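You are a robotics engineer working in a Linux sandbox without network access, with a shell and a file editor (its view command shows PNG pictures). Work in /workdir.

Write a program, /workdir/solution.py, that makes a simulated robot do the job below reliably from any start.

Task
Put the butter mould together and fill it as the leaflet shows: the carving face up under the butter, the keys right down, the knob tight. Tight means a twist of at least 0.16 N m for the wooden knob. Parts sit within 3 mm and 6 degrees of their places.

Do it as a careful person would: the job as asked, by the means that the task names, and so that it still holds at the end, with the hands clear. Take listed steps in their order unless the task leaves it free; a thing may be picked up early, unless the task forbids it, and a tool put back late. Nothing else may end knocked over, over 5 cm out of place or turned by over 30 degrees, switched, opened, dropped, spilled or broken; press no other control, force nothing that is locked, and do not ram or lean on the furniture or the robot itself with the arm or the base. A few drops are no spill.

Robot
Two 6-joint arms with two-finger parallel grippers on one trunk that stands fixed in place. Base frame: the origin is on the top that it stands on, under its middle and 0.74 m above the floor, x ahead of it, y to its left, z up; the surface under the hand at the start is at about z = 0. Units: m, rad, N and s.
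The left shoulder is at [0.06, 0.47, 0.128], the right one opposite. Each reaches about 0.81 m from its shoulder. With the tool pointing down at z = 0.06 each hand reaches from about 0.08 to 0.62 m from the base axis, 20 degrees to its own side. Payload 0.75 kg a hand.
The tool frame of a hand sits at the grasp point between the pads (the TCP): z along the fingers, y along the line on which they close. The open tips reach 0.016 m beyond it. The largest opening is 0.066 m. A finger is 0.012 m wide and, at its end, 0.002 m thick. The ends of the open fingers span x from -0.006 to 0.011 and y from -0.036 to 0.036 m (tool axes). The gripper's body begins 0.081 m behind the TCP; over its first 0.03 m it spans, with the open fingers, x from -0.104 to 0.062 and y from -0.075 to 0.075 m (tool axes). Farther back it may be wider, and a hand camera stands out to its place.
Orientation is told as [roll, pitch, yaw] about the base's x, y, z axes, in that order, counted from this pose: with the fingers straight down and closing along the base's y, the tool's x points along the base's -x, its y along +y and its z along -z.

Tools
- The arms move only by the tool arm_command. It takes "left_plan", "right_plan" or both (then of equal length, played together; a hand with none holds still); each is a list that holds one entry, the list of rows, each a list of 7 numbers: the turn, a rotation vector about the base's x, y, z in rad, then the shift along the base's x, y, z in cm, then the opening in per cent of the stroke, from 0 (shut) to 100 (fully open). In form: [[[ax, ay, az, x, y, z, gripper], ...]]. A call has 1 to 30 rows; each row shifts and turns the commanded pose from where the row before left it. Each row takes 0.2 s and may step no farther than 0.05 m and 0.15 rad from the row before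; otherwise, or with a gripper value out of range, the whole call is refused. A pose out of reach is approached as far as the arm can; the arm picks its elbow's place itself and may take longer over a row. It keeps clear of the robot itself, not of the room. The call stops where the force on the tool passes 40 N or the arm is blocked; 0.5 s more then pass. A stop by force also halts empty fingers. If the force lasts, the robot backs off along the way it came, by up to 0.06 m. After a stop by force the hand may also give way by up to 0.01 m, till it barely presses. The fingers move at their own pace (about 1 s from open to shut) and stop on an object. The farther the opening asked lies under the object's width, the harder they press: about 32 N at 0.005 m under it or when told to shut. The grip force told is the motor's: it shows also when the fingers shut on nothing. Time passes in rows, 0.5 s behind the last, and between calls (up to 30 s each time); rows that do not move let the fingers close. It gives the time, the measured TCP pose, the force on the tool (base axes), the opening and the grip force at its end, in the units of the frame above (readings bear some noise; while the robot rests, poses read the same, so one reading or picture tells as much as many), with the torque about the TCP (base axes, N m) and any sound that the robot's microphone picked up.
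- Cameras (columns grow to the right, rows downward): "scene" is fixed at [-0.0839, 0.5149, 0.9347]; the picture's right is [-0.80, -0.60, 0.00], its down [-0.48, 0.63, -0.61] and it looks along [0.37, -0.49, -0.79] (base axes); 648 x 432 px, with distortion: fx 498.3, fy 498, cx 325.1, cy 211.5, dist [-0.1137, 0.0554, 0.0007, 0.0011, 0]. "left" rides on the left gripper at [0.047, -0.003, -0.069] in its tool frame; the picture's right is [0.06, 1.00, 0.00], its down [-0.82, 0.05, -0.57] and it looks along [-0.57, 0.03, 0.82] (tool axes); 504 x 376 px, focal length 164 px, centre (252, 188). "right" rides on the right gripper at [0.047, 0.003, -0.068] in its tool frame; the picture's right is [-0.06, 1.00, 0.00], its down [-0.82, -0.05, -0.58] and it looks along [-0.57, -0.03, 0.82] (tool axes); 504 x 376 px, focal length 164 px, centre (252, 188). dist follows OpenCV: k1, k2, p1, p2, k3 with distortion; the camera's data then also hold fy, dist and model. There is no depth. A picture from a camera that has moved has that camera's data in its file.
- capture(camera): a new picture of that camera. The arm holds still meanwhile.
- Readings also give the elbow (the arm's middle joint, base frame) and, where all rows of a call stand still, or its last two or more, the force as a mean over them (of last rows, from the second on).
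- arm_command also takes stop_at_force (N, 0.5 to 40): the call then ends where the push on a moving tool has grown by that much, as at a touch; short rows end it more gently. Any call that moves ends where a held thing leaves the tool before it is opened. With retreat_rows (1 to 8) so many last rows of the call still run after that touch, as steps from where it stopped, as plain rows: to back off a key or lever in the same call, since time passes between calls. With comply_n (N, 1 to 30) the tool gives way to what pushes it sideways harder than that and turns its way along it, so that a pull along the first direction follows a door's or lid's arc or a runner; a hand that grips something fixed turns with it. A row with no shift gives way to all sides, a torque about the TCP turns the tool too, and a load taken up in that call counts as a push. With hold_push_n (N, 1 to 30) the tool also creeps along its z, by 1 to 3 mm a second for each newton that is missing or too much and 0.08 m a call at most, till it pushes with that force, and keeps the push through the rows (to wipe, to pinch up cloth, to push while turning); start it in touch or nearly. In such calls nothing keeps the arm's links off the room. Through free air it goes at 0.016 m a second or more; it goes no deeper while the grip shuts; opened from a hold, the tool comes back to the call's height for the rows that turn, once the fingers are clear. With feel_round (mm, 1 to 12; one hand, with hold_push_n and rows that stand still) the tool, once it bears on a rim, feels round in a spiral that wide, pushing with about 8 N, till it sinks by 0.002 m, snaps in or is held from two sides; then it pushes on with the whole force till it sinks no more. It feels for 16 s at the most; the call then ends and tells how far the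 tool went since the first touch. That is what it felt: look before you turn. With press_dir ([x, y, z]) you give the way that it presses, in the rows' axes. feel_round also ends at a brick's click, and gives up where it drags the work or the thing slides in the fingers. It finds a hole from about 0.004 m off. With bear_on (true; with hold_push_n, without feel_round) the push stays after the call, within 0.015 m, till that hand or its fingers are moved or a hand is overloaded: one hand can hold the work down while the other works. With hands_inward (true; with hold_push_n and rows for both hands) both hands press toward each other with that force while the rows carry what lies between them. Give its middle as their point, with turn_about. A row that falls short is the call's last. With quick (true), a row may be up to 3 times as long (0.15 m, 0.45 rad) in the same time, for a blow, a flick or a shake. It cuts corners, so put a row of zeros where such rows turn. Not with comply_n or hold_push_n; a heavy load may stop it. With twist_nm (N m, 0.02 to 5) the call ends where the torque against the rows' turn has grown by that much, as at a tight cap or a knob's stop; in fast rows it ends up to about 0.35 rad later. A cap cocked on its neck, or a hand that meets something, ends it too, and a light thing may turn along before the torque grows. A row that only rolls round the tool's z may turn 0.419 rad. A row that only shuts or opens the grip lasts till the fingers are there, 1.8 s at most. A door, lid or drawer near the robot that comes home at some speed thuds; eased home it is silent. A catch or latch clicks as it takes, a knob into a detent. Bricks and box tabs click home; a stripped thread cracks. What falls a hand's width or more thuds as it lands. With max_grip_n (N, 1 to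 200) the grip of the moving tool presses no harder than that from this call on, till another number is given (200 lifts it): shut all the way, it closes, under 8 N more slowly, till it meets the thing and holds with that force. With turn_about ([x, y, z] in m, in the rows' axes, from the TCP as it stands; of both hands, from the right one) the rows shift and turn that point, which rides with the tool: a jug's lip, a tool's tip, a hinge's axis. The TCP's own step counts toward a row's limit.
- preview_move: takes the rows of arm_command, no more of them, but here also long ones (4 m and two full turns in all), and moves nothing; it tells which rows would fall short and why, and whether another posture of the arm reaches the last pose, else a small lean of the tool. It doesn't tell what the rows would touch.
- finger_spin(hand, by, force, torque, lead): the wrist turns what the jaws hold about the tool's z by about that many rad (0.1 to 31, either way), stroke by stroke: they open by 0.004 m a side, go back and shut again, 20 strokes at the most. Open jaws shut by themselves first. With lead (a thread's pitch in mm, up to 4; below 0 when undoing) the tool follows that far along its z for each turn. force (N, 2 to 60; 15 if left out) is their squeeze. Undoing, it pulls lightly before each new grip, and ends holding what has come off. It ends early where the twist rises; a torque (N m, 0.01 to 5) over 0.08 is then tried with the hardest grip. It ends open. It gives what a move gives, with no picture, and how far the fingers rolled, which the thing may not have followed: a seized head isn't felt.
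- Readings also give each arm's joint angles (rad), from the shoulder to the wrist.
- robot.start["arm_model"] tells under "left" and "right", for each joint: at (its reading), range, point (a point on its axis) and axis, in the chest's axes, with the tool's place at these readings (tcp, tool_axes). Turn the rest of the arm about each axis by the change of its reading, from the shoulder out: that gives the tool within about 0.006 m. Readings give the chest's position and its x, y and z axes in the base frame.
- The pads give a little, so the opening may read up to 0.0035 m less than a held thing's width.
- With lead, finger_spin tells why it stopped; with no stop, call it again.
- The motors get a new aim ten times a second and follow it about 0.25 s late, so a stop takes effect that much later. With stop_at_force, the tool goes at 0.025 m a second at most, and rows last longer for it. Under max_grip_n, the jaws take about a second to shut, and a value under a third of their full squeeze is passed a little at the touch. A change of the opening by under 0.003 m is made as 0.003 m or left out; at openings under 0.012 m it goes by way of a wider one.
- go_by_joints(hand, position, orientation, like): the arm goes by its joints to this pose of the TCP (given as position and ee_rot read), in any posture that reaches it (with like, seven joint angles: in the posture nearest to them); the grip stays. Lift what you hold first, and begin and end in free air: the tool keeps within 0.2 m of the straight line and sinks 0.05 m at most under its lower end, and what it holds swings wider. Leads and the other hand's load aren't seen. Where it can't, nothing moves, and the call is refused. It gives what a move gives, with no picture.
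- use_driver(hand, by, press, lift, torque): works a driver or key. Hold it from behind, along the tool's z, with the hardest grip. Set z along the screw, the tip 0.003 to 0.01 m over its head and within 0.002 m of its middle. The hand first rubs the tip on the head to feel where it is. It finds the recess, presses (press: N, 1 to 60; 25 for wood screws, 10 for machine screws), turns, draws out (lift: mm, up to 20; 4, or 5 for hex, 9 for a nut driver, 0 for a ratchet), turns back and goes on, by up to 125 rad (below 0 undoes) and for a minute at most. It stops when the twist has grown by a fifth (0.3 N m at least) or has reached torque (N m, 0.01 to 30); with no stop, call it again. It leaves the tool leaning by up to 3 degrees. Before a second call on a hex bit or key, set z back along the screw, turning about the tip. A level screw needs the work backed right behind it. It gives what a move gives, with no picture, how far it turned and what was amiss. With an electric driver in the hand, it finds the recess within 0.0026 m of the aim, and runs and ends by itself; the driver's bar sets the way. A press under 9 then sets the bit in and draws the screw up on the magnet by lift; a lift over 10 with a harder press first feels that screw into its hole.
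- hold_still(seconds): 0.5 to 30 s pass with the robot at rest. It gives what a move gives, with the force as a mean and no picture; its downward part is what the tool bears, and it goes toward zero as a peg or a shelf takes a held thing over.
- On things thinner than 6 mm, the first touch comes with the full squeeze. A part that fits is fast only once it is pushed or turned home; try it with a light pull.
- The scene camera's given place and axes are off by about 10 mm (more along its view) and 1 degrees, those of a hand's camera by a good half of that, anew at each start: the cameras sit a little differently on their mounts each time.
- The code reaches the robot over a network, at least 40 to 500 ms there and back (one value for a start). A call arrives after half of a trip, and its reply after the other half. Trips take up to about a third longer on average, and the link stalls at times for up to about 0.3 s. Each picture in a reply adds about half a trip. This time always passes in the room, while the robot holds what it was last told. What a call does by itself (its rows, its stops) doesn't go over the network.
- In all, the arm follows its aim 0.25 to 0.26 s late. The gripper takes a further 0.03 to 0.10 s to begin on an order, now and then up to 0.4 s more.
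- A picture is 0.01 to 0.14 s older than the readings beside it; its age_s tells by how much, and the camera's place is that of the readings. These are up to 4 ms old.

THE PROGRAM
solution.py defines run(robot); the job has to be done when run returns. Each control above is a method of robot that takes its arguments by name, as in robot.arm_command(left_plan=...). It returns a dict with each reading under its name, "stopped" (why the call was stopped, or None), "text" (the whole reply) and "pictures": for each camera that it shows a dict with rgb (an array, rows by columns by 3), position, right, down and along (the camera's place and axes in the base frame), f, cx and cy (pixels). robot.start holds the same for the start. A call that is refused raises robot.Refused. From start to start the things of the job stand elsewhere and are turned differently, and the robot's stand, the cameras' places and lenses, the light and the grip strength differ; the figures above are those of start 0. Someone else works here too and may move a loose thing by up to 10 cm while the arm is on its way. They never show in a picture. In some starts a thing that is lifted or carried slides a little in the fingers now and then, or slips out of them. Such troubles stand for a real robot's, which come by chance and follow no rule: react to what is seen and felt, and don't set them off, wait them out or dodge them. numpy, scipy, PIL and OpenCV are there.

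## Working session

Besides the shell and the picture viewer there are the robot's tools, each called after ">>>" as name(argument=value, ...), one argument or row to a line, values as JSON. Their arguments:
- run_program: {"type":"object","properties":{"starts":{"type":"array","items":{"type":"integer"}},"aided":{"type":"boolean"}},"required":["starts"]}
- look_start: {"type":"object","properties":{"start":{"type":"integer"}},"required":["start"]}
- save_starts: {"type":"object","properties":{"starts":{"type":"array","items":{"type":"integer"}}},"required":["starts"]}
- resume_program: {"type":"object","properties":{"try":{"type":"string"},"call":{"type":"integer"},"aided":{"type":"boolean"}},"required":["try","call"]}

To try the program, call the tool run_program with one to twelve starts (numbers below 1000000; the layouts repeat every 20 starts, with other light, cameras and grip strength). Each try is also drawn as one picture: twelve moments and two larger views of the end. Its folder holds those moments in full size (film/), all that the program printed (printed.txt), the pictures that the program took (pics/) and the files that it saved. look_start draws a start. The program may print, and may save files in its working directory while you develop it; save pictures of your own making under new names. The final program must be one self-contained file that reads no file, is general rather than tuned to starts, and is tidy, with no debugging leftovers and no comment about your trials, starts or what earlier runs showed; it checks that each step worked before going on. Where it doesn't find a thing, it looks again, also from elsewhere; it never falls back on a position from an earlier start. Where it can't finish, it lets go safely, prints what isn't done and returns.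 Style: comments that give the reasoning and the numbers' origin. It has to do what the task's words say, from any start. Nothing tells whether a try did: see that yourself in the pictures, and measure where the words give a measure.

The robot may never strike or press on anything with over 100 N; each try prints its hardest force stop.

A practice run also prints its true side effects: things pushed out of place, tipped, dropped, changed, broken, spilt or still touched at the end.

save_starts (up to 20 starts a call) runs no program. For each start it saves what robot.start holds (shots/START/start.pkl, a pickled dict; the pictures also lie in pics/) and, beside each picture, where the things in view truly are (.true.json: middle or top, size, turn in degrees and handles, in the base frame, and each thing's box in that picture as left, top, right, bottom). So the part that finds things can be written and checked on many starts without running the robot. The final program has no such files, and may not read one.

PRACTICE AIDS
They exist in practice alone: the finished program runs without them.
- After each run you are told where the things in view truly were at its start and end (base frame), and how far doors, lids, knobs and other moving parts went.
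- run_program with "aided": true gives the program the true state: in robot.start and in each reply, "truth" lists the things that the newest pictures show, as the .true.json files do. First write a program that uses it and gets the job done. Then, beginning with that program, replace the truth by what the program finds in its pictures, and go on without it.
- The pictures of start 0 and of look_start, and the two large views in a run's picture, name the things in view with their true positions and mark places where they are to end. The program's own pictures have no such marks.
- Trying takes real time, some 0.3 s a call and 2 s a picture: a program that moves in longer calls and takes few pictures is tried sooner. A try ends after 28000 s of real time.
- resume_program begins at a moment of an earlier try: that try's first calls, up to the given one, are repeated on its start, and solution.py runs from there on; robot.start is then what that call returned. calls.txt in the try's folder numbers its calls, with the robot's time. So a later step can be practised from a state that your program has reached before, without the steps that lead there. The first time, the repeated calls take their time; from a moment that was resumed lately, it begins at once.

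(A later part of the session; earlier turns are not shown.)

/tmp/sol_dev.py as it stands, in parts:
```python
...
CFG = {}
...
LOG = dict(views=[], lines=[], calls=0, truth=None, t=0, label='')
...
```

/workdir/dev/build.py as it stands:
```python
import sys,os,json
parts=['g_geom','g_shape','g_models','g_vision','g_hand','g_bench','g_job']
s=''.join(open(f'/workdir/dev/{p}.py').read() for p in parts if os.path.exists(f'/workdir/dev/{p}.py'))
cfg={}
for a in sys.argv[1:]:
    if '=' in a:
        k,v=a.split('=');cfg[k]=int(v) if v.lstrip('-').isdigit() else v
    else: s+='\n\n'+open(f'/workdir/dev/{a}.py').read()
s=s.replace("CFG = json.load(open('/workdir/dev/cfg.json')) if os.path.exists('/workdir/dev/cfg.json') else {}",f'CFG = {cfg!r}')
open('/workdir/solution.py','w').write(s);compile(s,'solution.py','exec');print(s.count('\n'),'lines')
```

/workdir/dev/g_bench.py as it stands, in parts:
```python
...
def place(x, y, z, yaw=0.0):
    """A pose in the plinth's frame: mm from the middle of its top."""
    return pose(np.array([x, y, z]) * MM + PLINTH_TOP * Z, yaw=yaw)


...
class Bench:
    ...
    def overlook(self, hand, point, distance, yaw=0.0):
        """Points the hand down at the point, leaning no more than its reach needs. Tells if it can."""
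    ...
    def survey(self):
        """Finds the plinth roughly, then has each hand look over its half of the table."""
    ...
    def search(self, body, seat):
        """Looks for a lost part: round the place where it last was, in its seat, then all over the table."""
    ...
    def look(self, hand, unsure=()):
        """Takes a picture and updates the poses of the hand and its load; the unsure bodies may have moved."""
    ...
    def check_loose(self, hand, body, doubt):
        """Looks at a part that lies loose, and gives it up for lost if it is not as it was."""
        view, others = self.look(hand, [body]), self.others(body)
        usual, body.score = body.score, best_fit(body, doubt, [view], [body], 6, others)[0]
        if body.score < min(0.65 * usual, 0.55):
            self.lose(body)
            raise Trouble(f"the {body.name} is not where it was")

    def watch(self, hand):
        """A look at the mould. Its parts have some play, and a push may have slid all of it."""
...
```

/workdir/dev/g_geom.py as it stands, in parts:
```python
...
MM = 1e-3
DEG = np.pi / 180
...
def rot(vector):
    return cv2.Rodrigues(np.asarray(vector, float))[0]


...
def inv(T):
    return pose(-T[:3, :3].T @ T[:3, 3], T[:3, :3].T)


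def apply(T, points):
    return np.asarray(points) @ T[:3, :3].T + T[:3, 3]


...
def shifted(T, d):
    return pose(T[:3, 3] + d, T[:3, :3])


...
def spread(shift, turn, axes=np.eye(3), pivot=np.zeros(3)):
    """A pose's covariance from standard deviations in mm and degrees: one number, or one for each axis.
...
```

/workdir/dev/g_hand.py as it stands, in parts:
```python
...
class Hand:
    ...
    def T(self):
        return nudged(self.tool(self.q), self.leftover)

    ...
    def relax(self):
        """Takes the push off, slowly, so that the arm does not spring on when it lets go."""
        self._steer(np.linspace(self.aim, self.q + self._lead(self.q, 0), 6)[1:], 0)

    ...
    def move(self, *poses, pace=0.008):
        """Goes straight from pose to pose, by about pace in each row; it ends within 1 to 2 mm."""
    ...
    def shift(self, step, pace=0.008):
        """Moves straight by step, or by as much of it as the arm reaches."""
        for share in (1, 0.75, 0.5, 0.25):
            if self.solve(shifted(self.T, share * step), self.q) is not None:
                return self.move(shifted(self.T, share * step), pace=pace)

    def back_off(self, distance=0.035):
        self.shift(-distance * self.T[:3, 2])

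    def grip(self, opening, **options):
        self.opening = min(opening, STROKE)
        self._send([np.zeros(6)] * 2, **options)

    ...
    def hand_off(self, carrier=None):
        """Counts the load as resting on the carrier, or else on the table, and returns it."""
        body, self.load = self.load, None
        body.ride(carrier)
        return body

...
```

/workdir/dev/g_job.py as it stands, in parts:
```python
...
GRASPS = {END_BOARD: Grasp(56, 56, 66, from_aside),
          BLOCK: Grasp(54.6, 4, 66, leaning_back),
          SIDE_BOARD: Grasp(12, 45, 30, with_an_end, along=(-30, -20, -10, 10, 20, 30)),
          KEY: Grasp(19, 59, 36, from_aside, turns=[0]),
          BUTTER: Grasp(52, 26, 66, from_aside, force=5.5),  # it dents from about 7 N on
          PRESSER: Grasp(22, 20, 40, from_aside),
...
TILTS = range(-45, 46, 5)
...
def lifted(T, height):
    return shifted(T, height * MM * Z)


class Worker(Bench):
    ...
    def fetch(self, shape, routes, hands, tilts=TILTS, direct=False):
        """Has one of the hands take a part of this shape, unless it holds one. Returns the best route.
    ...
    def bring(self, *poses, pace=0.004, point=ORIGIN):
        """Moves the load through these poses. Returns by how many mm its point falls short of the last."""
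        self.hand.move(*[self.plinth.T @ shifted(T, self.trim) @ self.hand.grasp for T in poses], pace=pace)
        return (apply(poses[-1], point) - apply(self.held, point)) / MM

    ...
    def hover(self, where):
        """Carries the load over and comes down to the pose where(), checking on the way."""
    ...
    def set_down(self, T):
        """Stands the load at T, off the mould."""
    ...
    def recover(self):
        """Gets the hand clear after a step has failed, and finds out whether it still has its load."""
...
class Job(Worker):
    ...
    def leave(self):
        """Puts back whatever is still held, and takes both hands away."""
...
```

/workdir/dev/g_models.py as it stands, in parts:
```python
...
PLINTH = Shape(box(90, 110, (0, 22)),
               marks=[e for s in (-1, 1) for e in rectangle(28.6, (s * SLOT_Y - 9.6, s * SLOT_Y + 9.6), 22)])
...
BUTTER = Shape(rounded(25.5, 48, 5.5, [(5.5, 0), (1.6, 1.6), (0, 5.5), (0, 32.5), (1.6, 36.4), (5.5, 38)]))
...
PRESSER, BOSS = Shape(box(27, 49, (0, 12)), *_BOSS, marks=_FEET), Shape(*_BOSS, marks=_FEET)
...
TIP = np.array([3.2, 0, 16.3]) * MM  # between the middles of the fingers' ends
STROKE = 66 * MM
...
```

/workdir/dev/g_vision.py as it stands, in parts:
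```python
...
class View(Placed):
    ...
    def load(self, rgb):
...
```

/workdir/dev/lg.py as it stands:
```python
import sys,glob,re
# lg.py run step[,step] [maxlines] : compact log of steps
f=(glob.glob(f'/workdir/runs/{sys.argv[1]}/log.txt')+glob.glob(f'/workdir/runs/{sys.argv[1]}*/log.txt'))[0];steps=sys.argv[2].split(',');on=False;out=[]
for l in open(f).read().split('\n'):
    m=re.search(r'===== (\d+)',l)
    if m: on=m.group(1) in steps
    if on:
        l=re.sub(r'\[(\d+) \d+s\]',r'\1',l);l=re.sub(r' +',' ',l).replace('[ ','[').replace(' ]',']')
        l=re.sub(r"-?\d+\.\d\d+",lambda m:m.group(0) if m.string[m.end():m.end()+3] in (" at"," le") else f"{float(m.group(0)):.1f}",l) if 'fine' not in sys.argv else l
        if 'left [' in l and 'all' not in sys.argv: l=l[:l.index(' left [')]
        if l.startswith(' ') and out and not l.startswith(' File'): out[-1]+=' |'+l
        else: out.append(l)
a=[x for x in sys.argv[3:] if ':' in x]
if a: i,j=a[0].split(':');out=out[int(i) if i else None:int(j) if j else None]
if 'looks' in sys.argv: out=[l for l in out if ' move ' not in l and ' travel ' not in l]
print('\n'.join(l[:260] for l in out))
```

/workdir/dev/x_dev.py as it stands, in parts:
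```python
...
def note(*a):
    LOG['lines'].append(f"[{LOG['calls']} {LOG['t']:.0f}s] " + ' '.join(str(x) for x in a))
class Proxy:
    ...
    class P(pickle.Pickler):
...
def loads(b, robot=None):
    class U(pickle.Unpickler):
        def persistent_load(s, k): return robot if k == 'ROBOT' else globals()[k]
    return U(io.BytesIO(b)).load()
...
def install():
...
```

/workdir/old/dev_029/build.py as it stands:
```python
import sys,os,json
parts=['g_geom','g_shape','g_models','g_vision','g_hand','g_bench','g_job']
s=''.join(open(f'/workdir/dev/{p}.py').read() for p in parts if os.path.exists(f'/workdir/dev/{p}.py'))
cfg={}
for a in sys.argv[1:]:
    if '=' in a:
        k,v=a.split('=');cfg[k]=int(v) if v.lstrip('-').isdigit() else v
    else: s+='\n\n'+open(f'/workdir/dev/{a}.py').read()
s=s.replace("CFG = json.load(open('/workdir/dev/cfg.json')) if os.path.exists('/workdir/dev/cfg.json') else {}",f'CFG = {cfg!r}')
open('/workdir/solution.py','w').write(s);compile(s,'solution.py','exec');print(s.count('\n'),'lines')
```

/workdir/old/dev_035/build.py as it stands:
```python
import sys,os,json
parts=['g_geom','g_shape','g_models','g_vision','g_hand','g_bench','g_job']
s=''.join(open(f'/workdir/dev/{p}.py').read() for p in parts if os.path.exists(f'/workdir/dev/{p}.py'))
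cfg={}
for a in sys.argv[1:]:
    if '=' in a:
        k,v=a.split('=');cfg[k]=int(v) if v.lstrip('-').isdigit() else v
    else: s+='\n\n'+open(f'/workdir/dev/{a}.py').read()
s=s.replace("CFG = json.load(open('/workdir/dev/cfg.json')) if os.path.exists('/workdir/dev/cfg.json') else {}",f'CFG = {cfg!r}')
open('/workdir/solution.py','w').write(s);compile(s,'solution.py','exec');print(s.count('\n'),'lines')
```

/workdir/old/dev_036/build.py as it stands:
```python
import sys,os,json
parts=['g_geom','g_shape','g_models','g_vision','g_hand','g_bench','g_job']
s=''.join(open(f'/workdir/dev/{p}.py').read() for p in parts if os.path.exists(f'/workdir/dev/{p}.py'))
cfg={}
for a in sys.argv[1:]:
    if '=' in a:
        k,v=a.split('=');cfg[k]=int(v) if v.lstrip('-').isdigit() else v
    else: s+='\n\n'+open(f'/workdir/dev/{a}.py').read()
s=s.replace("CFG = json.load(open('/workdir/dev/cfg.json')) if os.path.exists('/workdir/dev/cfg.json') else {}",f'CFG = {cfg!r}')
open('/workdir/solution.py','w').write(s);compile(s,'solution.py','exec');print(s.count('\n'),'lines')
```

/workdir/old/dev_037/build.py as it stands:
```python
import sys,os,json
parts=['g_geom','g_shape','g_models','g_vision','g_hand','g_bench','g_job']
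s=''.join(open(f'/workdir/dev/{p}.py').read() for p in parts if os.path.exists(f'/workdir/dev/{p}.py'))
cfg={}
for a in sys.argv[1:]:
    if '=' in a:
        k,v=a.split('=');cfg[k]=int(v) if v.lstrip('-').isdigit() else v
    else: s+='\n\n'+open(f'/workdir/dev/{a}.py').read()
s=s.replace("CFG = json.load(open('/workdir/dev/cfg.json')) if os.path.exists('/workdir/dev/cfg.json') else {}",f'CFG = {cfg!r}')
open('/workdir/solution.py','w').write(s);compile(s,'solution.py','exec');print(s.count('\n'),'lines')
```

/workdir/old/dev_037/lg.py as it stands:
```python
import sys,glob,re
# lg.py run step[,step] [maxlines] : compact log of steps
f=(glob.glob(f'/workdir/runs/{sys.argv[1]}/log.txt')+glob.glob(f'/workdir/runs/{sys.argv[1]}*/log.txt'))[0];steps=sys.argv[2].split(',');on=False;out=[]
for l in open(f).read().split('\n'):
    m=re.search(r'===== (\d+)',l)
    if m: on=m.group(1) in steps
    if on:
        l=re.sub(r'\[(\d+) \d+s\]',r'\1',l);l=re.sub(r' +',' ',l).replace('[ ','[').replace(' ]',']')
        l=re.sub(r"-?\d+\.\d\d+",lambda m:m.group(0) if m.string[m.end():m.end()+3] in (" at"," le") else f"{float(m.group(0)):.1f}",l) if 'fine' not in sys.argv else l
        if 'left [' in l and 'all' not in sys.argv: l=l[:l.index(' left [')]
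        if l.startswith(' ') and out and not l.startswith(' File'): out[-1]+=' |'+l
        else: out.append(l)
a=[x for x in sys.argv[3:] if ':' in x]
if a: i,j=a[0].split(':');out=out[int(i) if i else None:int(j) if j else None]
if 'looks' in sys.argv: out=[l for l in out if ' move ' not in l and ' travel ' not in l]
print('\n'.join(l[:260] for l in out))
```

```bash
cd /workdir && export OMP_NUM_THREADS=1 OPENBLAS_NUM_THREADS=1 && cat > dev/t2.py <<'E'
exec(open('/workdir/dev/lib.py').read())
S,n={'b':(BUTTER,'butter block'),'p':(PRESSER,'presser plate')}[sys.argv[1]]
for r in sorted(sum([glob.glob(f'/workdir/runs/{a}*') for a in sys.argv[2:]],[])):
    if not os.path.exists(r+'/views.pkl'): continue
    E=loads(open(r+'/views.pkl','rb').read())
    K=[i for i,e in enumerate(E) if e['load'] is not None and e['bodies'][e['load']][0] is S]
    if not K or K[-1]+2>=len(E): continue
    o=[]
    for i in (K[-1],K[-1]+1,K[-1]+2):
        e=E[i];N={t['name']:t for t in e['truth'] or []};P=N.get('mould plinth');pl=[b[1] for b in e['bodies'] if b[0] is PLINTH][0]
        A=inv(pl)@[b[1] for b in e['bodies'] if b[0] is S][0];c=apply(A,S.centre)/MM
        s=f'est {c[0]:4.1f},{c[1]:4.1f}'
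        if i==K[-1]:
            tool=inv(pl)@e['T']@inv(e['mount']);s=f"{e['side'][0]} tz {tool[1,2]:5.2f} tx {tool[1,0]:2.0f} "+s+f' z {c[2]:.0f} tilt {np.degrees(A[1,2]):4.1f}'
        if n in N and P and i!=K[-1]+2:
            d=rot(Z*-(P['yaw']+90)*DEG)@(np.array(N[n]['centre'])-P['centre'])/MM;s+=f" true {d[0]:2.0f},{d[1]:2.0f},{d[2]+11:.0f} t{N[n]['tilt']}"
        o.append(s)
    print(r[-9:-7],r[-2:],*o,sep=' | ')
E
python3 dev/t2.py b 037 038; python3 dev/t2.py p 037 038
```

```text
7_ | 23 | r tz  0.08 tx -1 est  0.1,-0.2 z 79 tilt  0.1 true -1, 0,78 t4 | est -1.0, 0.7 true -3, 0,53 t0 | est -1.6, 0.6
7_ | 24 | r tz  0.18 tx -1 est -1.1,-1.5 z 80 tilt  0.2 true -1, 0,79 t2 | est -0.1, 0.8 true  0,-1,53 t0 | est -0.3, 0.0
7_ | 25 | r tz  0.16 tx -1 est -0.8,-0.1 z 81 tilt  0.2 true -1, 0,80 t3 | est -1.0, 1.3 true -2,-1,53 t0 | est -1.4, 0.1
7_ | 27 | r tz  0.16 tx -1 est -0.4,-0.2 z 81 tilt -0.1 true -1,-1,80 t2 | est -2.2,-0.1 true -4,-2,53 t0 | est -3.0,-1.5
7_ | 28 | r tz  0.18 tx -1 est -1.3, 0.6 z 81 tilt  0.1 true -1, 1,80 t3 | est  0.1, 1.6 true  0, 0,53 t0 | est  1.3,-0.1
7_ | 30 | r tz  0.03 tx -1 est -0.2,-1.5 z 79 tilt -3.5 true  0,-1,78 t2 | est  0.8, 1.2 true  1,-1,53 t0 | est  1.8,-0.4
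7_ | 31 | r tz  0.28 tx -1 est  1.3,-0.6 z 79 tilt  0.1 true  1,-2,78 t2 | est -0.5,-0.9 true -1,-2,53 t0 | est -0.2,-0.8
7_ | 32 | r tz  0.23 tx -1 est -1.0, 0.5 z 81 tilt  0.1 true -1, 1,80 t1 | est -1.3, 1.3 true -2, 1,53 t0 | est -2.3, 0.9
7_ | 33 | r tz  0.14 tx -1 est -0.2,-1.0 z 82 tilt -0.1 true -1,-2,81 t0 | est  1.9,-0.3 true  3,-2,53 t0 | est  3.5,-0.6
7_ | 34 | r tz -0.31 tx  1 est -0.3,-1.0 z 81 tilt  0.0 true -0,-2,80 t1 | est  0.8, 0.9 true  1,-1,53 t0 | est  0.9,-0.8
7_ | 35 | r tz  0.19 tx -1 est  0.8,-0.5 z 78 tilt  0.1 true  1,-2,77 t1 | est  0.2,-0.1 true  0,-3,53 t0 | est -0.0,-0.8
7_ | 37 | r tz  0.06 tx -1 est  0.8,-0.2 z 83 tilt -0.7 true  1, 0,81 t1 | est  0.1, 0.1 true  1,-2,53 t0 | est  1.5,-0.7
8_ | 40 | r tz  0.15 tx -1 est  0.1,-0.0 z 80 tilt -0.1 true  0, 1,78 t3 | est -0.9, 1.4 true -1, 1,53 t0 | est -2.1, 0.9
8_ | 42 | r tz  0.13 tx -1 est -1.1,-1.4 z 80 tilt  0.3 true -1,-2,79 t2 | est -2.0,-0.1 true -3,-3,53 t0 | est -2.6,-1.3
8_ | 45 | r tz  0.11 tx -1 est -0.2, 2.3 z 80 tilt  0.5 true  0, 3,79 t2 | est -2.0, 0.4 true -3, 1,53 t0 | est -3.0, 1.0
8_ | 46 | r tz  0.09 tx -1 est -0.7, 0.9 z 77 tilt  0.0 true -1, 1,77 t3 | est -2.1,-1.3 true -3, 1,53 t0 | est -1.9, 1.0
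8_ | 49 | r tz  0.25 tx -1 est  0.9,-0.2 z 80 tilt -0.1 true  1, 0,79 t1 | est -1.8, 0.5 true -3, 0,53 t0 | est -2.9,-0.4
8_ | 54 | r tz  0.28 tx -1 est  1.8, 1.0 z 82 tilt -0.3 true  2, 1,81 t1 | est  0.2, 1.7 true  1,-0,53 t0 | est  1.4, 0.7
8_ | 58 | r tz  0.19 tx -1 est -0.8,-0.7 z 75 tilt  0.1 true  0,-1,74 t0 | est -0.1, 0.7 true  0,-2,53 t0 | est -1.0,-1.1
8_ | 76 | r tz  0.26 tx -1 est -0.1,-0.9 z 82 tilt  0.6 true  0,-1,81 t2 | est -0.8, 0.4 true -2,-2,53 t0 | est -0.8,-0.8
7_ | 23 | r tz  0.19 tx -1 est  0.8, 1.7 z 93 tilt  4.3 true  0, 1,93 t0 | est  0.3,-0.8 true  0, 2,94 t0 | est  0.6, 1.4
7_ | 24 | r tz  0.17 tx -1 est -0.4,-1.3 z 94 tilt -0.1 true -1,-1,94 t1 | est -0.5,-0.8 true -1,-1,94 t0 | est -0.3,-1.1
7_ | 25 | r tz  0.18 tx -1 est -0.1, 0.1 z 92 tilt -0.0 true  0,-2,93 t0 | est -0.3, 0.3 true -1,-2,94 t0 | est -0.3,-0.8
7_ | 27 | r tz -0.17 tx  1 est -0.1,-0.5 z 93 tilt -0.1 true  0,-1,93 t0 | est  0.3, 0.2 true  1, 1,94 t0 | est  0.1, 1.2
7_ | 28 | r tz  0.19 tx -1 est  0.6,-0.3 z 93 tilt  1.0 true -0,-1,93 t0 | est  0.3, 0.3 true  0, 0,94 t0 | est  0.4,-0.4
7_ | 30 | r tz  0.15 tx -1 est  0.8,-0.3 z 94 tilt  1.3 true  0,-1,94 t1 | est  0.3, 0.2 true  0,-1,94 t0 | est  0.4,-0.3
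7_ | 31 | r tz  0.24 tx -1 est  0.8, 0.2 z 95 tilt -0.3 true  1,-1,94 t1 | est  0.4,-0.8 true  1,-1,94 t0 | est  1.1,-0.4
7_ | 32 | r tz  0.34 tx -1 est -0.2, 0.9 z 94 tilt  0.1 true -1, 1,93 t0 | est -0.0,-1.2 true  0, 2,94 t0 | est -0.7, 0.2
7_ | 33 | r tz  0.15 tx -1 est -0.2,-0.6 z 93 tilt  0.9 true  0,-1,93 t0 | est  0.2, 0.4 true  0, 0,94 t0 | est  0.3, 0.2
7_ | 35 | r tz  0.32 tx -1 est  1.7, 1.3 z 94 tilt -0.9 true  2, 0,94 t0 | est  0.8,-0.5 true  2, 0,94 t0 | est  1.1, 0.5
7_ | 37 | r tz  0.09 tx -1 est -0.1,-1.0 z 92 tilt  0.5 true  0,-2,92 t0 | est -0.1,-0.2 true  0,-2,94 t0 | est -0.4,-0.8
8_ | 40 | r tz -0.18 tx  1 est  0.8,-2.0 z 94 tilt  1.2 true  1, 0,93 t0 | est  0.7,-0.0 true  1, 0,94 t0 | est  0.7, 0.9
8_ | 42 | r tz  0.18 tx -1 est -2.0,-0.9 z 93 tilt -0.2 true -2,-3,93 t0 | est -1.5,-0.3 true -2,-2,94 t0 | est -1.6,-1.1
8_ | 45 | r tz  0.27 tx -1 est  0.5, 0.3 z 93 tilt  0.7 true  1, 1,92 t0 | est  0.1, 0.5 true  1, 1,94 t0 | est -0.3, 1.1
8_ | 46 | r tz  0.09 tx -1 est  0.9, 0.6 z 94 tilt -0.2 true  1,-0,94 t0 | est  0.3, 0.6 true  0, 1,94 t0 | est  0.6, 0.6
8_ | 49 | r tz -0.34 tx  1 est  1.5,-0.3 z 93 tilt -0.2 true  2, 0,93 t0 | est  1.3,-0.0 true  2, 1,94 t0 | est  1.3, 0.8
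8_ | 54 | r tz -0.26 tx  1 est -0.1, 1.2 z 93 tilt  2.6 true  0, 0,92 t0 | est  0.3, 0.4 true  0, 0,94 t0 | est -0.0, 0.7
8_ | 58 | r tz  0.18 tx -1 est  0.5, 0.1 z 94 tilt  1.0 true  0,-1,94 t1 | est  0.4, 0.6 true  1, 0,94 t0 | est  0.6,-0.2
8_ | 76 | r tz  0.27 tx -1 est -0.4,-1.6 z 94 tilt  0.4 true -1,-3,94 t0 | est -0.3,-1.5 true -1,-3,94 t0 | est -0.3,-1.3
```

```bash
cd /workdir && for r in runs/03[78]*; do [ -f $r/log.txt ] && echo -n "${r:7:1} ${r: -2} " && awk '/===== .* butter/{f=1} f&&/relax/{printf "%s | ", $0; g=1} g&&/grip/{print; exit}' $r/log.txt | sed 's/\[[0-9]* [0-9]*s\] //g; s/  */ /g' | cut -c1-100; done; grep -a "true.*side \[\|=====" runs/038_start40/log.txt | sed 's/.*\(side \[[^;]*;\).*/\1/' | awk '/side board/{c++} c>0' | cut -c1-70 | tail -32 | tr '\n' ' '; python3 dev/lk.py 038_start49 10 | cut -c1-150 | tail -32
```

```text
7 23 relax r [ 0.03 -0.1 -2.12] | grip 57 -> 55.7 0.1
7 24 relax r [-0.05 0.53 -0.32] | grip 56 -> 55.7 0.0
7 25 relax r [-0.16 -0.54 -0.92] | grip 56 -> 55.2 0.1
7 27 relax r [-1.44 0.21 -0.59] | grip 56 -> 55.8 0.2
7 28 relax r [-0.01 0.12 -0.26] | grip 56 -> 55.6 0.1
7 30 relax r [-0.23 -0.84 -2.66] | grip 56 -> 55.1 0.0
7 31 relax r [-0.15 0.17 0.23] | grip 56 -> 55.7 0.1
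7 32 relax r [ 0.13 0.01 -1.31] | grip 55 -> 54.9 0.0
7 33 relax r [-0.57 -0.95 -1.56] | grip 56 -> 55.7 0.1
7 34 relax r [-0.06 1.34 -0.97] | grip 56 -> 55.5 0.0
7 35 relax r [-0.18 -0.27 0.21] | grip 56 -> 55.0 0.0
7 37 relax r [ 0.07 0.16 -0.23] | grip 56 -> 55.8 0.1
8 40 relax r [-0.2 0.2 -0.24] | grip 56 -> 55.9 0.1
8 42 relax r [-0.31 0.33 -1.56] | grip 56 -> 55.8 0.0
8 45 relax r [-0.29 -0.13 0.02] | grip 56 -> 55.9 0.0
8 46 relax r [0.23 0.17 0.25] | grip 56 -> 56.0 0.1
8 49 relax r [-0.42 -0.37 -0.61] | grip 56 -> 56.0 0.1
8 54 relax r [ 0.22 0.05 -0.16] | grip 56 -> 55.9 0.0
8 58 relax r [ 0.19 -0.11 -1.51] | grip 56 -> 53.4 0.0
8 76 relax r [ 0.14 0.25 -0.07] | grip 56 -> 55.8 0.1
[136 305s] ===== 4 side board side [0.262, 0.28, 0.074] -90.0 0; side [0.419, -0.087, 0.147] -94.0 5; side [0.418, -0.088, 0.081] -94.0 1; side [0.417, -0.088, 0.061] -94.0 1; side [0.418, -0.088, 0.054] -94.0 1; side [0.404, -0.087, 0.053] -94.0 0; side [0.398, -0.085, 0.053] -92.0 0; side [0.382, -0.087, 0.053] -90.0 1; side [0.375, -0.087, 0.053] -91.0 1; side [0.372, -0.086, 0.053] -90.0 0; [218 427s] ===== 5 side board side [0.347, 0.28, 0.074] -90.0 1; side [0.254, -0.088, 0.153] -87.0 6; side [0.252, -0.084, 0.081] -87.0 1; side [0.254, -0.086, 0.062] -87.0 1; side [0.254, -0.087, 0.053] -87.0 0; side [0.267, -0.085, 0.053] -87.0 0; side [0.275, -0.084, 0.053] -89.0 0; side [0.294, -0.086, 0.053] -90.0 0; side [0.301, -0.087, 0.053] -90.0 0; [273 519s] ===== 6 key [314 592s] ===== 7 key [356 669s] ===== 8 key side [0.369, -0.085, 0.053] -91.0 0; [397 740s] ===== 9 key side [0.301, -0.084, 0.053] -90.0 0; [439 816s] ===== 10 butter [474 878s] ===== 11 presser [509 943s] ===== 12 knob [630 1277s] ===== 13 end 455 travel r off [-1 -1.8 11.4] [0.9 -0.9 0.1] q2 1.6 tw 0 w 50.1
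456 true butter [330 -82 149] 91 9;
456 look#126 0.68 | 0.68 tips [0 0.8 27.2] [13.8 -0.3 -0.2] | mould 0.62 at [-3 2.5 0.3] | now [-1.5 1.9 109.8] [8.7 -0.9 0]
457 b [0.7 -0.1 1] tr [0 0 0]
458 true butter [332 -80 115] 90 7;
458 look#127 0.66 | 0.69 tips [-0.2 0.9 28.1] [14.2 -0.3 -0.1] | mould 0.59 at [-2.9 2.5 0.3] | now [-0.3 3.2 75.8] [7.5 -0.1 -0.1]
459 b [0.9 -0.3 -0.3] tr [0 0 0]
460 b [0.5 -0.1 -0.6] tr [0 0 0]
461 b [-0.3 -0.3 -0.8] tr [0.3 -0.1 0]
462 b [0.2 -0.3 0.9] tr [0.1 -0.3 0]
463 b [0.9 0.6 -0.5] tr [0.1 -0.3 0]
464 b [-0.6 -0.5 -0.9] tr [0.1 -0.3 0]
465 b [0.1 -0.6 -0.9] tr [0.1 -0.3 0]
466 true butter [332 -79 103] 91 8;
466 look#128 0.64 | 0.71 tips [-0.2 0.9 28.1] [14.2 -0.3 -0.1] | mould 0.66 at [-2.9 2.6 0.1] | now [-0.1 3.8 64.2] [8.2 -0.1 0.5]
466 entered [0.1 -0.3 0]
467 b [1 1.7 2.1] tr [0.1 -0.3 0]
468 true butter [332 -85 91] 90 1;
468 look#129 0.68 | 0.65 tips [-0.2 0.9 28] [14.2 -0.3 -0.1] | mould 0.71 at [-2.8 3 0] | now [-0.9 -3.5 52.1] [-0.2 0.2 0.1]
469 b [0.7 2.2 3.4] tr [0.1 -0.3 0]
470 b [-0.4 0.8 1.7] tr [0.1 -0.3 0]
471 b [-0.3 1 1.6] tr [0.1 -0.3 0]
472 true butter [333 -82 79] 90 1;
472 look#130 0.67 | 0.70 tips [-0.2 0.9 28] [14.2 -0.3 -0.1] | mould 0.71 at [-2.9 2.5 0] | now [0.9 -0.1 39.5] [0.1 0 -0.1]
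473 relax r [-0.4 -0.4 -0.6]
474 grip 56 -> 56 0.1
475 move r off [-1 -0.2 0.6] [-0.4 0.1 0.1] q2 1.5 tw 0 w 56
476 true butter [329 -82 53] 90 0;
476 look#131 0.66 | mould 0.80 at [-2.8 2.5 0.1]
477 travel r off [-1.3 -0.3 -1.4] [-0.1 0 -0.1] q2 1.2 tw 0 w 65.8
478 look#132 0.76 | mould 0.81 at [-3.5 3 0.4]
478 confirmed butter 0.67 at n 471
```

```bash
cd /workdir && cat > dev/x_drop.py <<'E'
def _tr():
    t=[t for t in LOG['truth'] if t['name']=='butter block']
    return np.r_[np.array(t[0]['centre'])/MM,t[0]['yaw'],t[0]['tilt']] if t else np.full(5,np.nan)
def run(robot):
    install(); robot=Proxy(robot); LOG.update(i=0, checks={}, steps=[], troubles=0); job=Job(robot); job.survey(); R=[]
    V=CFG.get('variants','ABCDE')
    for n in range(CFG.get('n',20)):
        v=V[n%len(V)]; GRASPS[BUTTER].height=(31 if v in 'DF' else 26)*MM; T=place(0,0,21 if v in 'DF' else 27)
        try:
            while job.lost: job.search(job.lost[0],place(0,0,0))
            job.fetch(BUTTER,[[lifted(T,30),T]],[job.right],[-10,10] if n else TILTS); hand=job.hand
            job.hover(lambda: lifted(T,12)); job.bring(T); job.watch(hand); a=_tr(); w=hand.width
            hand.relax(); body=hand.hand_off()
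            if v in 'BF':
                with contextlib.suppress(Trouble): hand.grip(0,max_grip_n=1)
                with contextlib.suppress(Trouble): hand.grip(0,max_grip_n=1)
            if v=='E':
                with contextlib.suppress(Trouble): hand.grip(0,max_grip_n=2.5)
            if v=='C': hand.grip(w+3.1*MM)
            w2=hand.width
            hand.grip(w+6*MM); body.T=lifted(body.T,-(body.T[2,3]/MM-22)); hand.back_off()
            try: job.check_loose(hand,body,spread([3,3,0.5],[0.5,0.5,3]))
            finally: R.append((v,_tr()-a,a[4],w/MM,w2/MM))
        except Trouble as t:
            note('TROUBLE',t)
            with contextlib.suppress(Trouble): job.recover()
    pickle.dump(R,open('drop.pkl','wb')); open('log.txt','w').write('\n'.join(LOG['lines'])+'\n')
E
python3 dev/build.py x_dev x_drop
```

```text
2042 lines
```

>>> run_program(
  starts=[40,46,49,58],
  aided=true,
)

```text
start 40: the program ran to its end; ended at 769 s after 479 calls; force stops 0; side effects: none; picture: runs/039_start40/film.png
truly, at the start (base frame, m): mould plinth middle [0.335, -0.085, 0.011], turned -90.0 degrees; end board middle [0.302, 0.15, 0.045], turned -90.0 degrees; side board middle [0.262, 0.28, 0.041], turned -90.0 degrees; end board middle [0.157, 0.078, 0.035], turned -81.0 degrees; side board middle [0.347, 0.28, 0.041], turned -90.0 degrees; walnut key middle [0.25, -0.255, 0.046], turned -90.0 degrees; walnut key middle [0.25, -0.315, 0.046], turned -90.0 degrees; walnut key middle [0.25, -0.375, 0.046], turned -90.0 degrees; walnut key middle [0.25, -0.435, 0.046], turned -90.0 degrees; carved block middle [0.497, 0.34, 0.016], turned -54.0 degrees; butter block middle [0.365, -0.295, 0.029], turned -90.0 degrees; presser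 plate middle [0.462, -0.497, 0.032], turned -163.0 degrees; wooden knob middle [0.472, -0.36, 0.027], turned -90.0 degrees; mould board middle [0.362, 0.21, 0.011], turned -90.0 degrees; butter mould leaflet middle [0.638, -0.063, 0.133], turned -90.0 degrees; butter board middle [0.362, -0.38, 0.016], turned -90.0 degrees
truly, at the end (base frame, m): mould plinth middle [0.335, -0.085, 0.011], turned -90.0 degrees; end board middle [0.302, 0.15, 0.045], turned -90.0 degrees; side board middle [0.262, 0.28, 0.041], turned -90.0 degrees; end board middle [0.157, 0.078, 0.035], turned -81.0 degrees; side board middle [0.347, 0.28, 0.041], turned -90.0 degrees; walnut key middle [0.25, -0.255, 0.046], turned -90.0 degrees; walnut key middle [0.25, -0.315, 0.046], turned -90.0 degrees; walnut key middle [0.25, -0.375, 0.046], turned -90.0 degrees; walnut key middle [0.25, -0.435, 0.046], turned -90.0 degrees; carved block middle [0.497, 0.34, 0.016], turned -54.0 degrees; butter block middle [0.334, -0.084, 0.041], turned -89.0 degrees; presser plate middle [0.462, -0.497, 0.032], turned -163.0 degrees; wooden knob middle [0.472, -0.36, 0.027], turned -90.0 degrees; butter mould leaflet middle [0.638, -0.063, 0.133], turned -90.0 degrees; mould board middle [0.362, 0.21, 0.011], turned -90.0 degrees; butter board middle [0.362, -0.38, 0.016], turned -90.0 degrees

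start 46: the program ran to its end; ended at 660 s after 479 calls; force stops 0; side effects: none; picture: runs/039_start46/film.png
truly, at the start (base frame, m): mould plinth middle [0.335, 0.015, 0.011], turned -90.0 degrees; end board middle [0.302, 0.25, 0.045], turned -90.0 degrees; side board middle [0.262, 0.38, 0.041], turned -90.0 degrees; end board middle [0.302, 0.18, 0.045], turned -90.0 degrees; side board middle [0.347, 0.38, 0.041], turned -90.0 degrees; walnut key middle [0.251, -0.155, 0.046], turned -90.0 degrees; walnut key middle [0.25, -0.215, 0.046], turned -90.0 degrees; walnut key middle [0.25, -0.275, 0.046], turned -90.0 degrees; walnut key middle [0.25, -0.335, 0.046], turned -90.0 degrees; carved block middle [0.506, 0.388, 0.016], turned -148.0 degrees; butter block middle [0.428, -0.164, 0.029], turned -71.0 degrees; presser plate middle [0.502, -0.345, 0.032], turned 24.0 degrees; wooden knob middle [0.472, -0.26, 0.027], turned -90.0 degrees; butter board middle [0.362, -0.28, 0.016], turned -90.0 degrees; mould board middle [0.362, 0.31, 0.011], turned -90.0 degrees; butter mould leaflet middle [0.635, 0.015, 0.133], turned -90.0 degrees
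truly, at the end (base frame, m): mould plinth middle [0.335, 0.015, 0.011], turned -90.0 degrees; end board middle [0.302, 0.25, 0.045], turned -90.0 degrees; side board middle [0.262, 0.38, 0.041], turned -90.0 degrees; end board middle [0.302, 0.18, 0.045], turned -90.0 degrees; side board middle [0.347, 0.38, 0.041], turned -90.0 degrees; walnut key middle [0.25, -0.275, 0.046], turned -90.0 degrees; walnut key middle [0.25, -0.335, 0.046], turned -90.0 degrees; carved block middle [0.506, 0.388, 0.016], turned -148.0 degrees; butter block middle [0.335, 0.014, 0.041], turned -91.0 degrees; presser plate middle [0.502, -0.345, 0.032], turned 24.0 degrees; wooden knob middle [0.472, -0.26, 0.027], turned -90.0 degrees; mould board middle [0.362, 0.31, 0.011], turned -90.0 degrees; butter mould leaflet middle [0.635, 0.015, 0.133], turned -90.0 degrees; butter board middle [0.362, -0.28, 0.016], turned -90.0 degrees

start 49: the program ran to its end; ended at 768 s after 484 calls; force stops 0; side effects: none; picture: runs/039_start49/film.png
truly, at the start (base frame, m): mould plinth middle [0.335, -0.085, 0.011], turned -90.0 degrees; end board middle [0.302, 0.15, 0.045], turned -90.0 degrees; side board middle [0.262, 0.28, 0.041], turned -90.0 degrees; end board middle [0.22, 0.358, 0.045], turned 173.0 degrees; side board middle [0.347, 0.28, 0.041], turned -90.0 degrees; walnut key middle [0.251, -0.255, 0.046], turned -90.0 degrees; walnut key middle [0.25, -0.315, 0.046], turned -90.0 degrees; walnut key middle [0.25, -0.375, 0.046], turned -90.0 degrees; walnut key middle [0.25, -0.435, 0.046], turned -90.0 degrees; carved block middle [0.455, 0.205, 0.016], turned -96.0 degrees; butter block middle [0.464, -0.269, 0.029], turned 92.0 degrees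; presser plate middle [0.328, -0.543, 0.032], turned -115.0 degrees; wooden knob middle [0.386, -0.362, 0.027], turned 60.0 degrees; mould board middle [0.362, 0.21, 0.011], turned -90.0 degrees; butter board middle [0.362, -0.38, 0.016], turned -90.0 degrees; butter mould leaflet middle [0.635, -0.085, 0.133], turned -90.0 degrees
truly, at the end (base frame, m): mould plinth middle [0.335, -0.085, 0.011], turned -90.0 degrees; end board middle [0.302, 0.15, 0.045], turned -90.0 degrees; side board middle [0.262, 0.28, 0.041], turned -90.0 degrees; end board middle [0.22, 0.358, 0.045], turned 173.0 degrees; side board middle [0.347, 0.28, 0.041], turned -90.0 degrees; walnut key middle [0.25, -0.255, 0.046], turned -90.0 degrees; walnut key middle [0.25, -0.315, 0.046], turned -90.0 degrees; walnut key middle [0.25, -0.375, 0.046], turned -90.0 degrees; walnut key middle [0.25, -0.435, 0.046], turned -90.0 degrees; carved block middle [0.455, 0.205, 0.016], turned -96.0 degrees; butter block middle [0.335, -0.083, 0.041], turned 86.0 degrees; presser plate middle [0.328, -0.543, 0.032], turned -115.0 degrees; wooden knob middle [0.386, -0.362, 0.027], turned 60.0 degrees; butter mould leaflet middle [0.635, -0.085, 0.133], turned -90.0 degrees; mould board middle [0.362, 0.21, 0.011], turned -90.0 degrees; butter board middle [0.362, -0.38, 0.016], turned -90.0 degrees

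start 58: the program ran to its end; ended at 725 s after 479 calls; force stops 0; side effects: none; picture: runs/039_start58/film.png
truly, at the start (base frame, m): mould plinth middle [0.335, 0.015, 0.011], turned -90.0 degrees; end board middle [0.302, 0.25, 0.045], turned -90.0 degrees; side board middle [0.262, 0.38, 0.041], turned -90.0 degrees; end board middle [0.302, 0.18, 0.045], turned -90.0 degrees; side board middle [0.347, 0.38, 0.041], turned -90.0 degrees; walnut key middle [0.251, -0.155, 0.046], turned -90.0 degrees; walnut key middle [0.25, -0.215, 0.046], turned -90.0 degrees; walnut key middle [0.25, -0.275, 0.046], turned -90.0 degrees; walnut key middle [0.25, -0.335, 0.046], turned -90.0 degrees; carved block middle [0.49, 0.342, 0.016], turned 102.0 degrees; butter block middle [0.425, -0.164, 0.029], turned -2.0 degrees; presser plate middle [0.401, -0.341, 0.032], turned -94.0 degrees; wooden knob middle [0.472, -0.26, 0.027], turned -90.0 degrees; butter board middle [0.362, -0.28, 0.016], turned -90.0 degrees; mould board middle [0.362, 0.31, 0.011], turned -90.0 degrees; butter mould leaflet middle [0.635, 0.015, 0.133], turned -90.0 degrees
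truly, at the end (base frame, m): mould plinth middle [0.335, 0.015, 0.011], turned -90.0 degrees; end board middle [0.302, 0.25, 0.045], turned -90.0 degrees; side board middle [0.262, 0.38, 0.041], turned -90.0 degrees; end board middle [0.302, 0.18, 0.045], turned -90.0 degrees; side board middle [0.347, 0.38, 0.041], turned -90.0 degrees; walnut key middle [0.25, -0.155, 0.046], turned -90.0 degrees; walnut key middle [0.25, -0.215, 0.046], turned -90.0 degrees; walnut key middle [0.25, -0.275, 0.046], turned -90.0 degrees; walnut key middle [0.25, -0.335, 0.046], turned -90.0 degrees; carved block middle [0.49, 0.342, 0.016], turned 102.0 degrees; butter block middle [0.335, 0.015, 0.041], turned 91.0 degrees; presser plate middle [0.401, -0.341, 0.032], turned -94.0 degrees; wooden knob middle [0.472, -0.26, 0.027], turned -90.0 degrees; mould board middle [0.362, 0.31, 0.011], turned -90.0 degrees; butter mould leaflet middle [0.635, 0.015, 0.133], turned -90.0 degrees; butter board middle [0.362, -0.28, 0.016], turned -90.0 degrees
```

```bash
cd /workdir && cat > dev/t3.py <<'E'
import pickle,glob,sys,numpy as np
np.set_printoptions(linewidth=200,suppress=True,precision=1)
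R=sum([pickle.load(open(f,'rb')) for f in sorted(glob.glob(f'/workdir/runs/{sys.argv[1]}*/drop.pkl'))],[])
for v in sorted({r[0] for r in R}):
    A=np.array([np.r_[r[1],r[2:]] for r in R if r[0]==v]);print(v,'dx',A[:,0].round().astype(int),'dy',A[:,1].round().astype(int),'rms',np.sqrt(np.nanmean(A[:,:2]**2,0)),'dz',np.nanmean(A[:,2]).round(1),'tilt',A[:,5].astype(int),'w',A[:,6].mean().round(1),A[:4,7])
E
python3 dev/t3.py 039
```

```text
A dx [-2 -2  7  2 -4  0  0 -2 -3  2  1  0 -1 -2  0  0] dy [ 0  0  2  1  0 -1 -3  1  0  0  3  0 -2  1  0 -1] rms [2.5 1.4] dz -23.0 tilt [2 0 0 0 3 2 2 2 2 0 1 0 3 1 1 0] w 49.8 [50.4 49.5 49.5 49.9]
B dx [ 0  0  3  0 -1 -4  0 -2 -1  0  0  0  2  1 -2  0] dy [-1  2 -1  0  0  0  0 -4  4  1  0  0  2 -2  0  1] rms [1.6 1.7] dz -23.4 tilt [0 0 0 0 2 0 1 2 3 0 1 0 0 0 1 0] w 49.9 [50.1 50.1 50.1 49.9]
C dx [-1 -2  1 -1  1  0  0  1  0  0  0  2  1  1  0 -2] dy [ 0  2  1  1  0 -1  0 -3 -1  1  1  2  1  1  0 -1] rms [1.1 1.3] dz -23.8 tilt [0 1 1 0 1 3 1 2 0 1 0 1 1 0 0 1] w 49.9 [53.1 52.9 53.1 52.9]
D dx [ 0 -1  1  1 -2 -1  0 -1  1  0  0  0  3  0] dy [ 1  0  1 -1  0 -1 -1 -2  2  1  0  2 -1  1] rms [1.2 1.2] dz -17.0 tilt [0 0 0 0 2 2 2 2 1 1 1 0 1 0] w 49.7 [49.9 49.9 49.9 49.5]
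E dx [ 0  0  2  0 -1  0 -1  0  1  1 -1  1 -2 -2 -1  0] dy [ 1  0  0  0 -2 -2 -1 -1  1  2  0  1 -1  0  0  0] rms [1.1 1.1] dz -23.5 tilt [0 0 1 0 2 2 2 1 2 1 0 2 0 1 1 0] w 49.8 [49.9 49.9 49.5 49.9]
```

```bash
cd /workdir && cat > dev/x_drag.py <<'E'
def _tr():
    t=[t for t in LOG['truth'] if t['name']=='butter block']
    return np.r_[np.array(t[0]['centre'])/MM,t[0]['yaw'],t[0]['tilt']] if t else np.full(5,np.nan)
def run(robot):
    install(); robot=Proxy(robot); LOG.update(i=0, checks={}, steps=[], troubles=0); job=Job(robot); job.survey(); R=[]
    T=place(0,0,0); job.fetch(BUTTER,[[lifted(T,30),T]],[job.right]); body=job.hand.load; job.set_down(T)
    rng=np.random.default_rng(int(job.plinth.T[0,3]*1e6)); a0=0
    for n in range(CFG.get('n',18)):
        press=(2,3.5,5)[n%3]; hand=job.hands[::-1][n//9%2]
        a0=a0+np.pi if n%2 else rng.integers(4)*np.pi/2
        way=np.array([np.cos(a0),np.sin(a0),0])
        try:
            top=apply(body.T,38*MM*Z)
            if not job.overlook(hand,top+30*MM*Z,0.06): continue
            job.check_loose(hand,body,spread([3,3,0.3],[0.2,0.2,3])); a=_tr(); top=apply(body.T,38*MM*Z)
            hand.grip(0,max_grip_n=5)
            T=shifted(hand.T,top-apply(hand.T,TIP))
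            hand.move(lifted(T,12)); job.look(hand)
            hand.move(lifted(T,4),pace=0.004); m0=(hand.T-lifted(T,4))[:3,3]; f0=np.array(LOG['reply'][hand.side+'_contact_force'])
            P=lifted(shifted(T,-0.6*m0),-press); Q=shifted(P,way*4.5*MM)
            hand.move(P,Q,pace=0.002); m1=(hand.T-T)[:3,3]; f1=np.array(LOG['reply'][hand.side+'_contact_force'])
            hand.shift(35*MM*Z); hand.grip(STROKE)
            job.check_loose(hand,body,spread([3,3,0.3],[0.2,0.2,3])); d=_tr()-a
            R.append((hand.side[0],press,round(a0/DEG)%360,hand.q[2],m0/MM,m1/MM,f1-f0,d[:3]@way,d[:3]@np.cross(Z,way),d[3]))
        except Trouble as t:
            note('TROUBLE',t); break
    if job.plinth.T[1,3]<-0.05:
        hand=job.hand;job.overlook(hand,top+30*MM*Z,0.06);hand.grip(0);T=shifted(hand.T,apply(body.T,38*MM*Z)-apply(hand.T,TIP))
        with contextlib.suppress(Trouble): hand.move(lifted(T,10),lifted(T,-18),pace=0.004);note('hard',LOG['reply']['text'][:500])
        hand.shift(35*MM*Z);hand.grip(STROKE);job.look(hand)
    job.leave()
    pickle.dump(R,open('drag.pkl','wb')); open('log.txt','w').write('\n'.join(LOG['lines'])+'\n')
E
python3 dev/build.py x_dev x_drag
```

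```text
2047 lines
```

>>> run_program(
  starts=[49,58,76],
  aided=true,
)

```text
start 49: the program ran to its end; ended at 552 s after 254 calls; force stops 0; side effects: none; picture: runs/040_start49/film.png
truly, at the start (base frame, m): mould plinth middle [0.335, -0.085, 0.011], turned -90.0 degrees; end board middle [0.302, 0.15, 0.045], turned -90.0 degrees; side board middle [0.262, 0.28, 0.041], turned -90.0 degrees; end board middle [0.22, 0.358, 0.045], turned 173.0 degrees; side board middle [0.347, 0.28, 0.041], turned -90.0 degrees; walnut key middle [0.251, -0.255, 0.046], turned -90.0 degrees; walnut key middle [0.25, -0.315, 0.046], turned -90.0 degrees; walnut key middle [0.25, -0.375, 0.046], turned -90.0 degrees; walnut key middle [0.25, -0.435, 0.046], turned -90.0 degrees; carved block middle [0.455, 0.205, 0.016], turned -96.0 degrees; butter block middle [0.464, -0.269, 0.029], turned 92.0 degrees; presser plate middle [0.328, -0.543, 0.032], turned -115.0 degrees; wooden knob middle [0.386, -0.362, 0.027], turned 60.0 degrees; mould board middle [0.362, 0.21, 0.011], turned -90.0 degrees; butter board middle [0.362, -0.38, 0.016], turned -90.0 degrees; butter mould leaflet middle [0.635, -0.085, 0.133], turned -90.0 degrees
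truly, at the end (base frame, m): mould plinth middle [0.335, -0.085, 0.011], turned -90.0 degrees; end board middle [0.302, 0.15, 0.045], turned -90.0 degrees; side board middle [0.262, 0.28, 0.041], turned -90.0 degrees; end board middle [0.22, 0.358, 0.045], turned 173.0 degrees; side board middle [0.347, 0.28, 0.041], turned -90.0 degrees; walnut key middle [0.25, -0.255, 0.046], turned -90.0 degrees; walnut key middle [0.25, -0.315, 0.046], turned -90.0 degrees; walnut key middle [0.25, -0.375, 0.046], turned -90.0 degrees; walnut key middle [0.25, -0.435, 0.046], turned -90.0 degrees; carved block middle [0.455, 0.205, 0.016], turned -96.0 degrees; butter block middle [0.34, -0.091, 0.04], turned 90.0 degrees; presser plate middle [0.328, -0.543, 0.032], turned -115.0 degrees; wooden knob middle [0.386, -0.362, 0.027], turned 60.0 degrees; butter board middle [0.362, -0.38, 0.016], turned -90.0 degrees; mould board middle [0.362, 0.21, 0.011], turned -90.0 degrees

start 58: the program ran to its end; ended at 539 s after 248 calls; force stops 0; side effects: none; picture: runs/040_start58/film.png
truly, at the start (base frame, m): mould plinth middle [0.335, 0.015, 0.011], turned -90.0 degrees; end board middle [0.302, 0.25, 0.045], turned -90.0 degrees; side board middle [0.262, 0.38, 0.041], turned -90.0 degrees; end board middle [0.302, 0.18, 0.045], turned -90.0 degrees; side board middle [0.347, 0.38, 0.041], turned -90.0 degrees; walnut key middle [0.251, -0.155, 0.046], turned -90.0 degrees; walnut key middle [0.25, -0.215, 0.046], turned -90.0 degrees; walnut key middle [0.25, -0.275, 0.046], turned -90.0 degrees; walnut key middle [0.25, -0.335, 0.046], turned -90.0 degrees; carved block middle [0.49, 0.342, 0.016], turned 102.0 degrees; butter block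 middle [0.425, -0.164, 0.029], turned -2.0 degrees; presser plate middle [0.401, -0.341, 0.032], turned -94.0 degrees; wooden knob middle [0.472, -0.26, 0.027], turned -90.0 degrees; butter board middle [0.362, -0.28, 0.016], turned -90.0 degrees; mould board middle [0.362, 0.31, 0.011], turned -90.0 degrees; butter mould leaflet middle [0.635, 0.015, 0.133], turned -90.0 degrees
truly, at the end (base frame, m): mould plinth middle [0.335, 0.015, 0.011], turned -90.0 degrees; end board middle [0.302, 0.25, 0.045], turned -90.0 degrees; side board middle [0.262, 0.38, 0.041], turned -90.0 degrees; end board middle [0.302, 0.18, 0.045], turned -90.0 degrees; side board middle [0.347, 0.38, 0.041], turned -90.0 degrees; walnut key middle [0.25, -0.155, 0.046], turned -90.0 degrees; walnut key middle [0.25, -0.215, 0.046], turned -90.0 degrees; walnut key middle [0.25, -0.275, 0.046], turned -90.0 degrees; walnut key middle [0.25, -0.335, 0.046], turned -90.0 degrees; carved block middle [0.49, 0.342, 0.016], turned 102.0 degrees; butter block middle [0.334, 0.014, 0.041], turned 90.0 degrees; presser plate middle [0.401, -0.341, 0.032], turned -94.0 degrees; wooden knob middle [0.472, -0.26, 0.027], turned -90.0 degrees; mould board middle [0.362, 0.31, 0.011], turned -90.0 degrees; butter board middle [0.362, -0.28, 0.016], turned -90.0 degrees

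start 76: the program ran to its end; ended at 504 s after 248 calls; force stops 0; side effects: none; picture: runs/040_start76/film.png
truly, at the start (base frame, m): mould plinth middle [0.335, 0.065, 0.011], turned -90.0 degrees; end board middle [0.302, 0.3, 0.045], turned -90.0 degrees; side board middle [0.262, 0.43, 0.041], turned -90.0 degrees; end board middle [0.302, 0.23, 0.045], turned -90.0 degrees; side board middle [0.347, 0.43, 0.041], turned -90.0 degrees; walnut key middle [0.251, -0.105, 0.046], turned -90.0 degrees; walnut key middle [0.25, -0.165, 0.046], turned -90.0 degrees; walnut key middle [0.25, -0.225, 0.046], turned -90.0 degrees; walnut key middle [0.25, -0.285, 0.046], turned -90.0 degrees; carved block middle [0.486, 0.485, 0.016], turned -4.0 degrees; butter block middle [0.355, -0.134, 0.029], turned 77.0 degrees; presser plate middle [0.404, -0.332, 0.032], turned 173.0 degrees; wooden knob middle [0.472, -0.21, 0.027], turned -90.0 degrees; mould board middle [0.362, 0.36, 0.011], turned -90.0 degrees; butter board middle [0.362, -0.23, 0.016], turned -90.0 degrees; butter mould leaflet middle [0.635, 0.065, 0.133], turned -90.0 degrees
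truly, at the end (base frame, m): mould plinth middle [0.335, 0.065, 0.011], turned -90.0 degrees; end board middle [0.302, 0.3, 0.045], turned -90.0 degrees; side board middle [0.262, 0.43, 0.041], turned -90.0 degrees; end board middle [0.302, 0.23, 0.045], turned -90.0 degrees; side board middle [0.347, 0.43, 0.041], turned -90.0 degrees; walnut key middle [0.25, -0.105, 0.046], turned -90.0 degrees; walnut key middle [0.25, -0.165, 0.046], turned -90.0 degrees; walnut key middle [0.25, -0.225, 0.046], turned -90.0 degrees; walnut key middle [0.25, -0.285, 0.046], turned -90.0 degrees; carved block middle [0.486, 0.485, 0.016], turned -4.0 degrees; butter block middle [0.339, 0.068, 0.041], turned 90.0 degrees; presser plate middle [0.404, -0.332, 0.032], turned 173.0 degrees; wooden knob middle [0.472, -0.21, 0.027], turned -90.0 degrees; mould board middle [0.362, 0.36, 0.011], turned -90.0 degrees; butter board middle [0.362, -0.23, 0.016], turned -90.0 degrees
```

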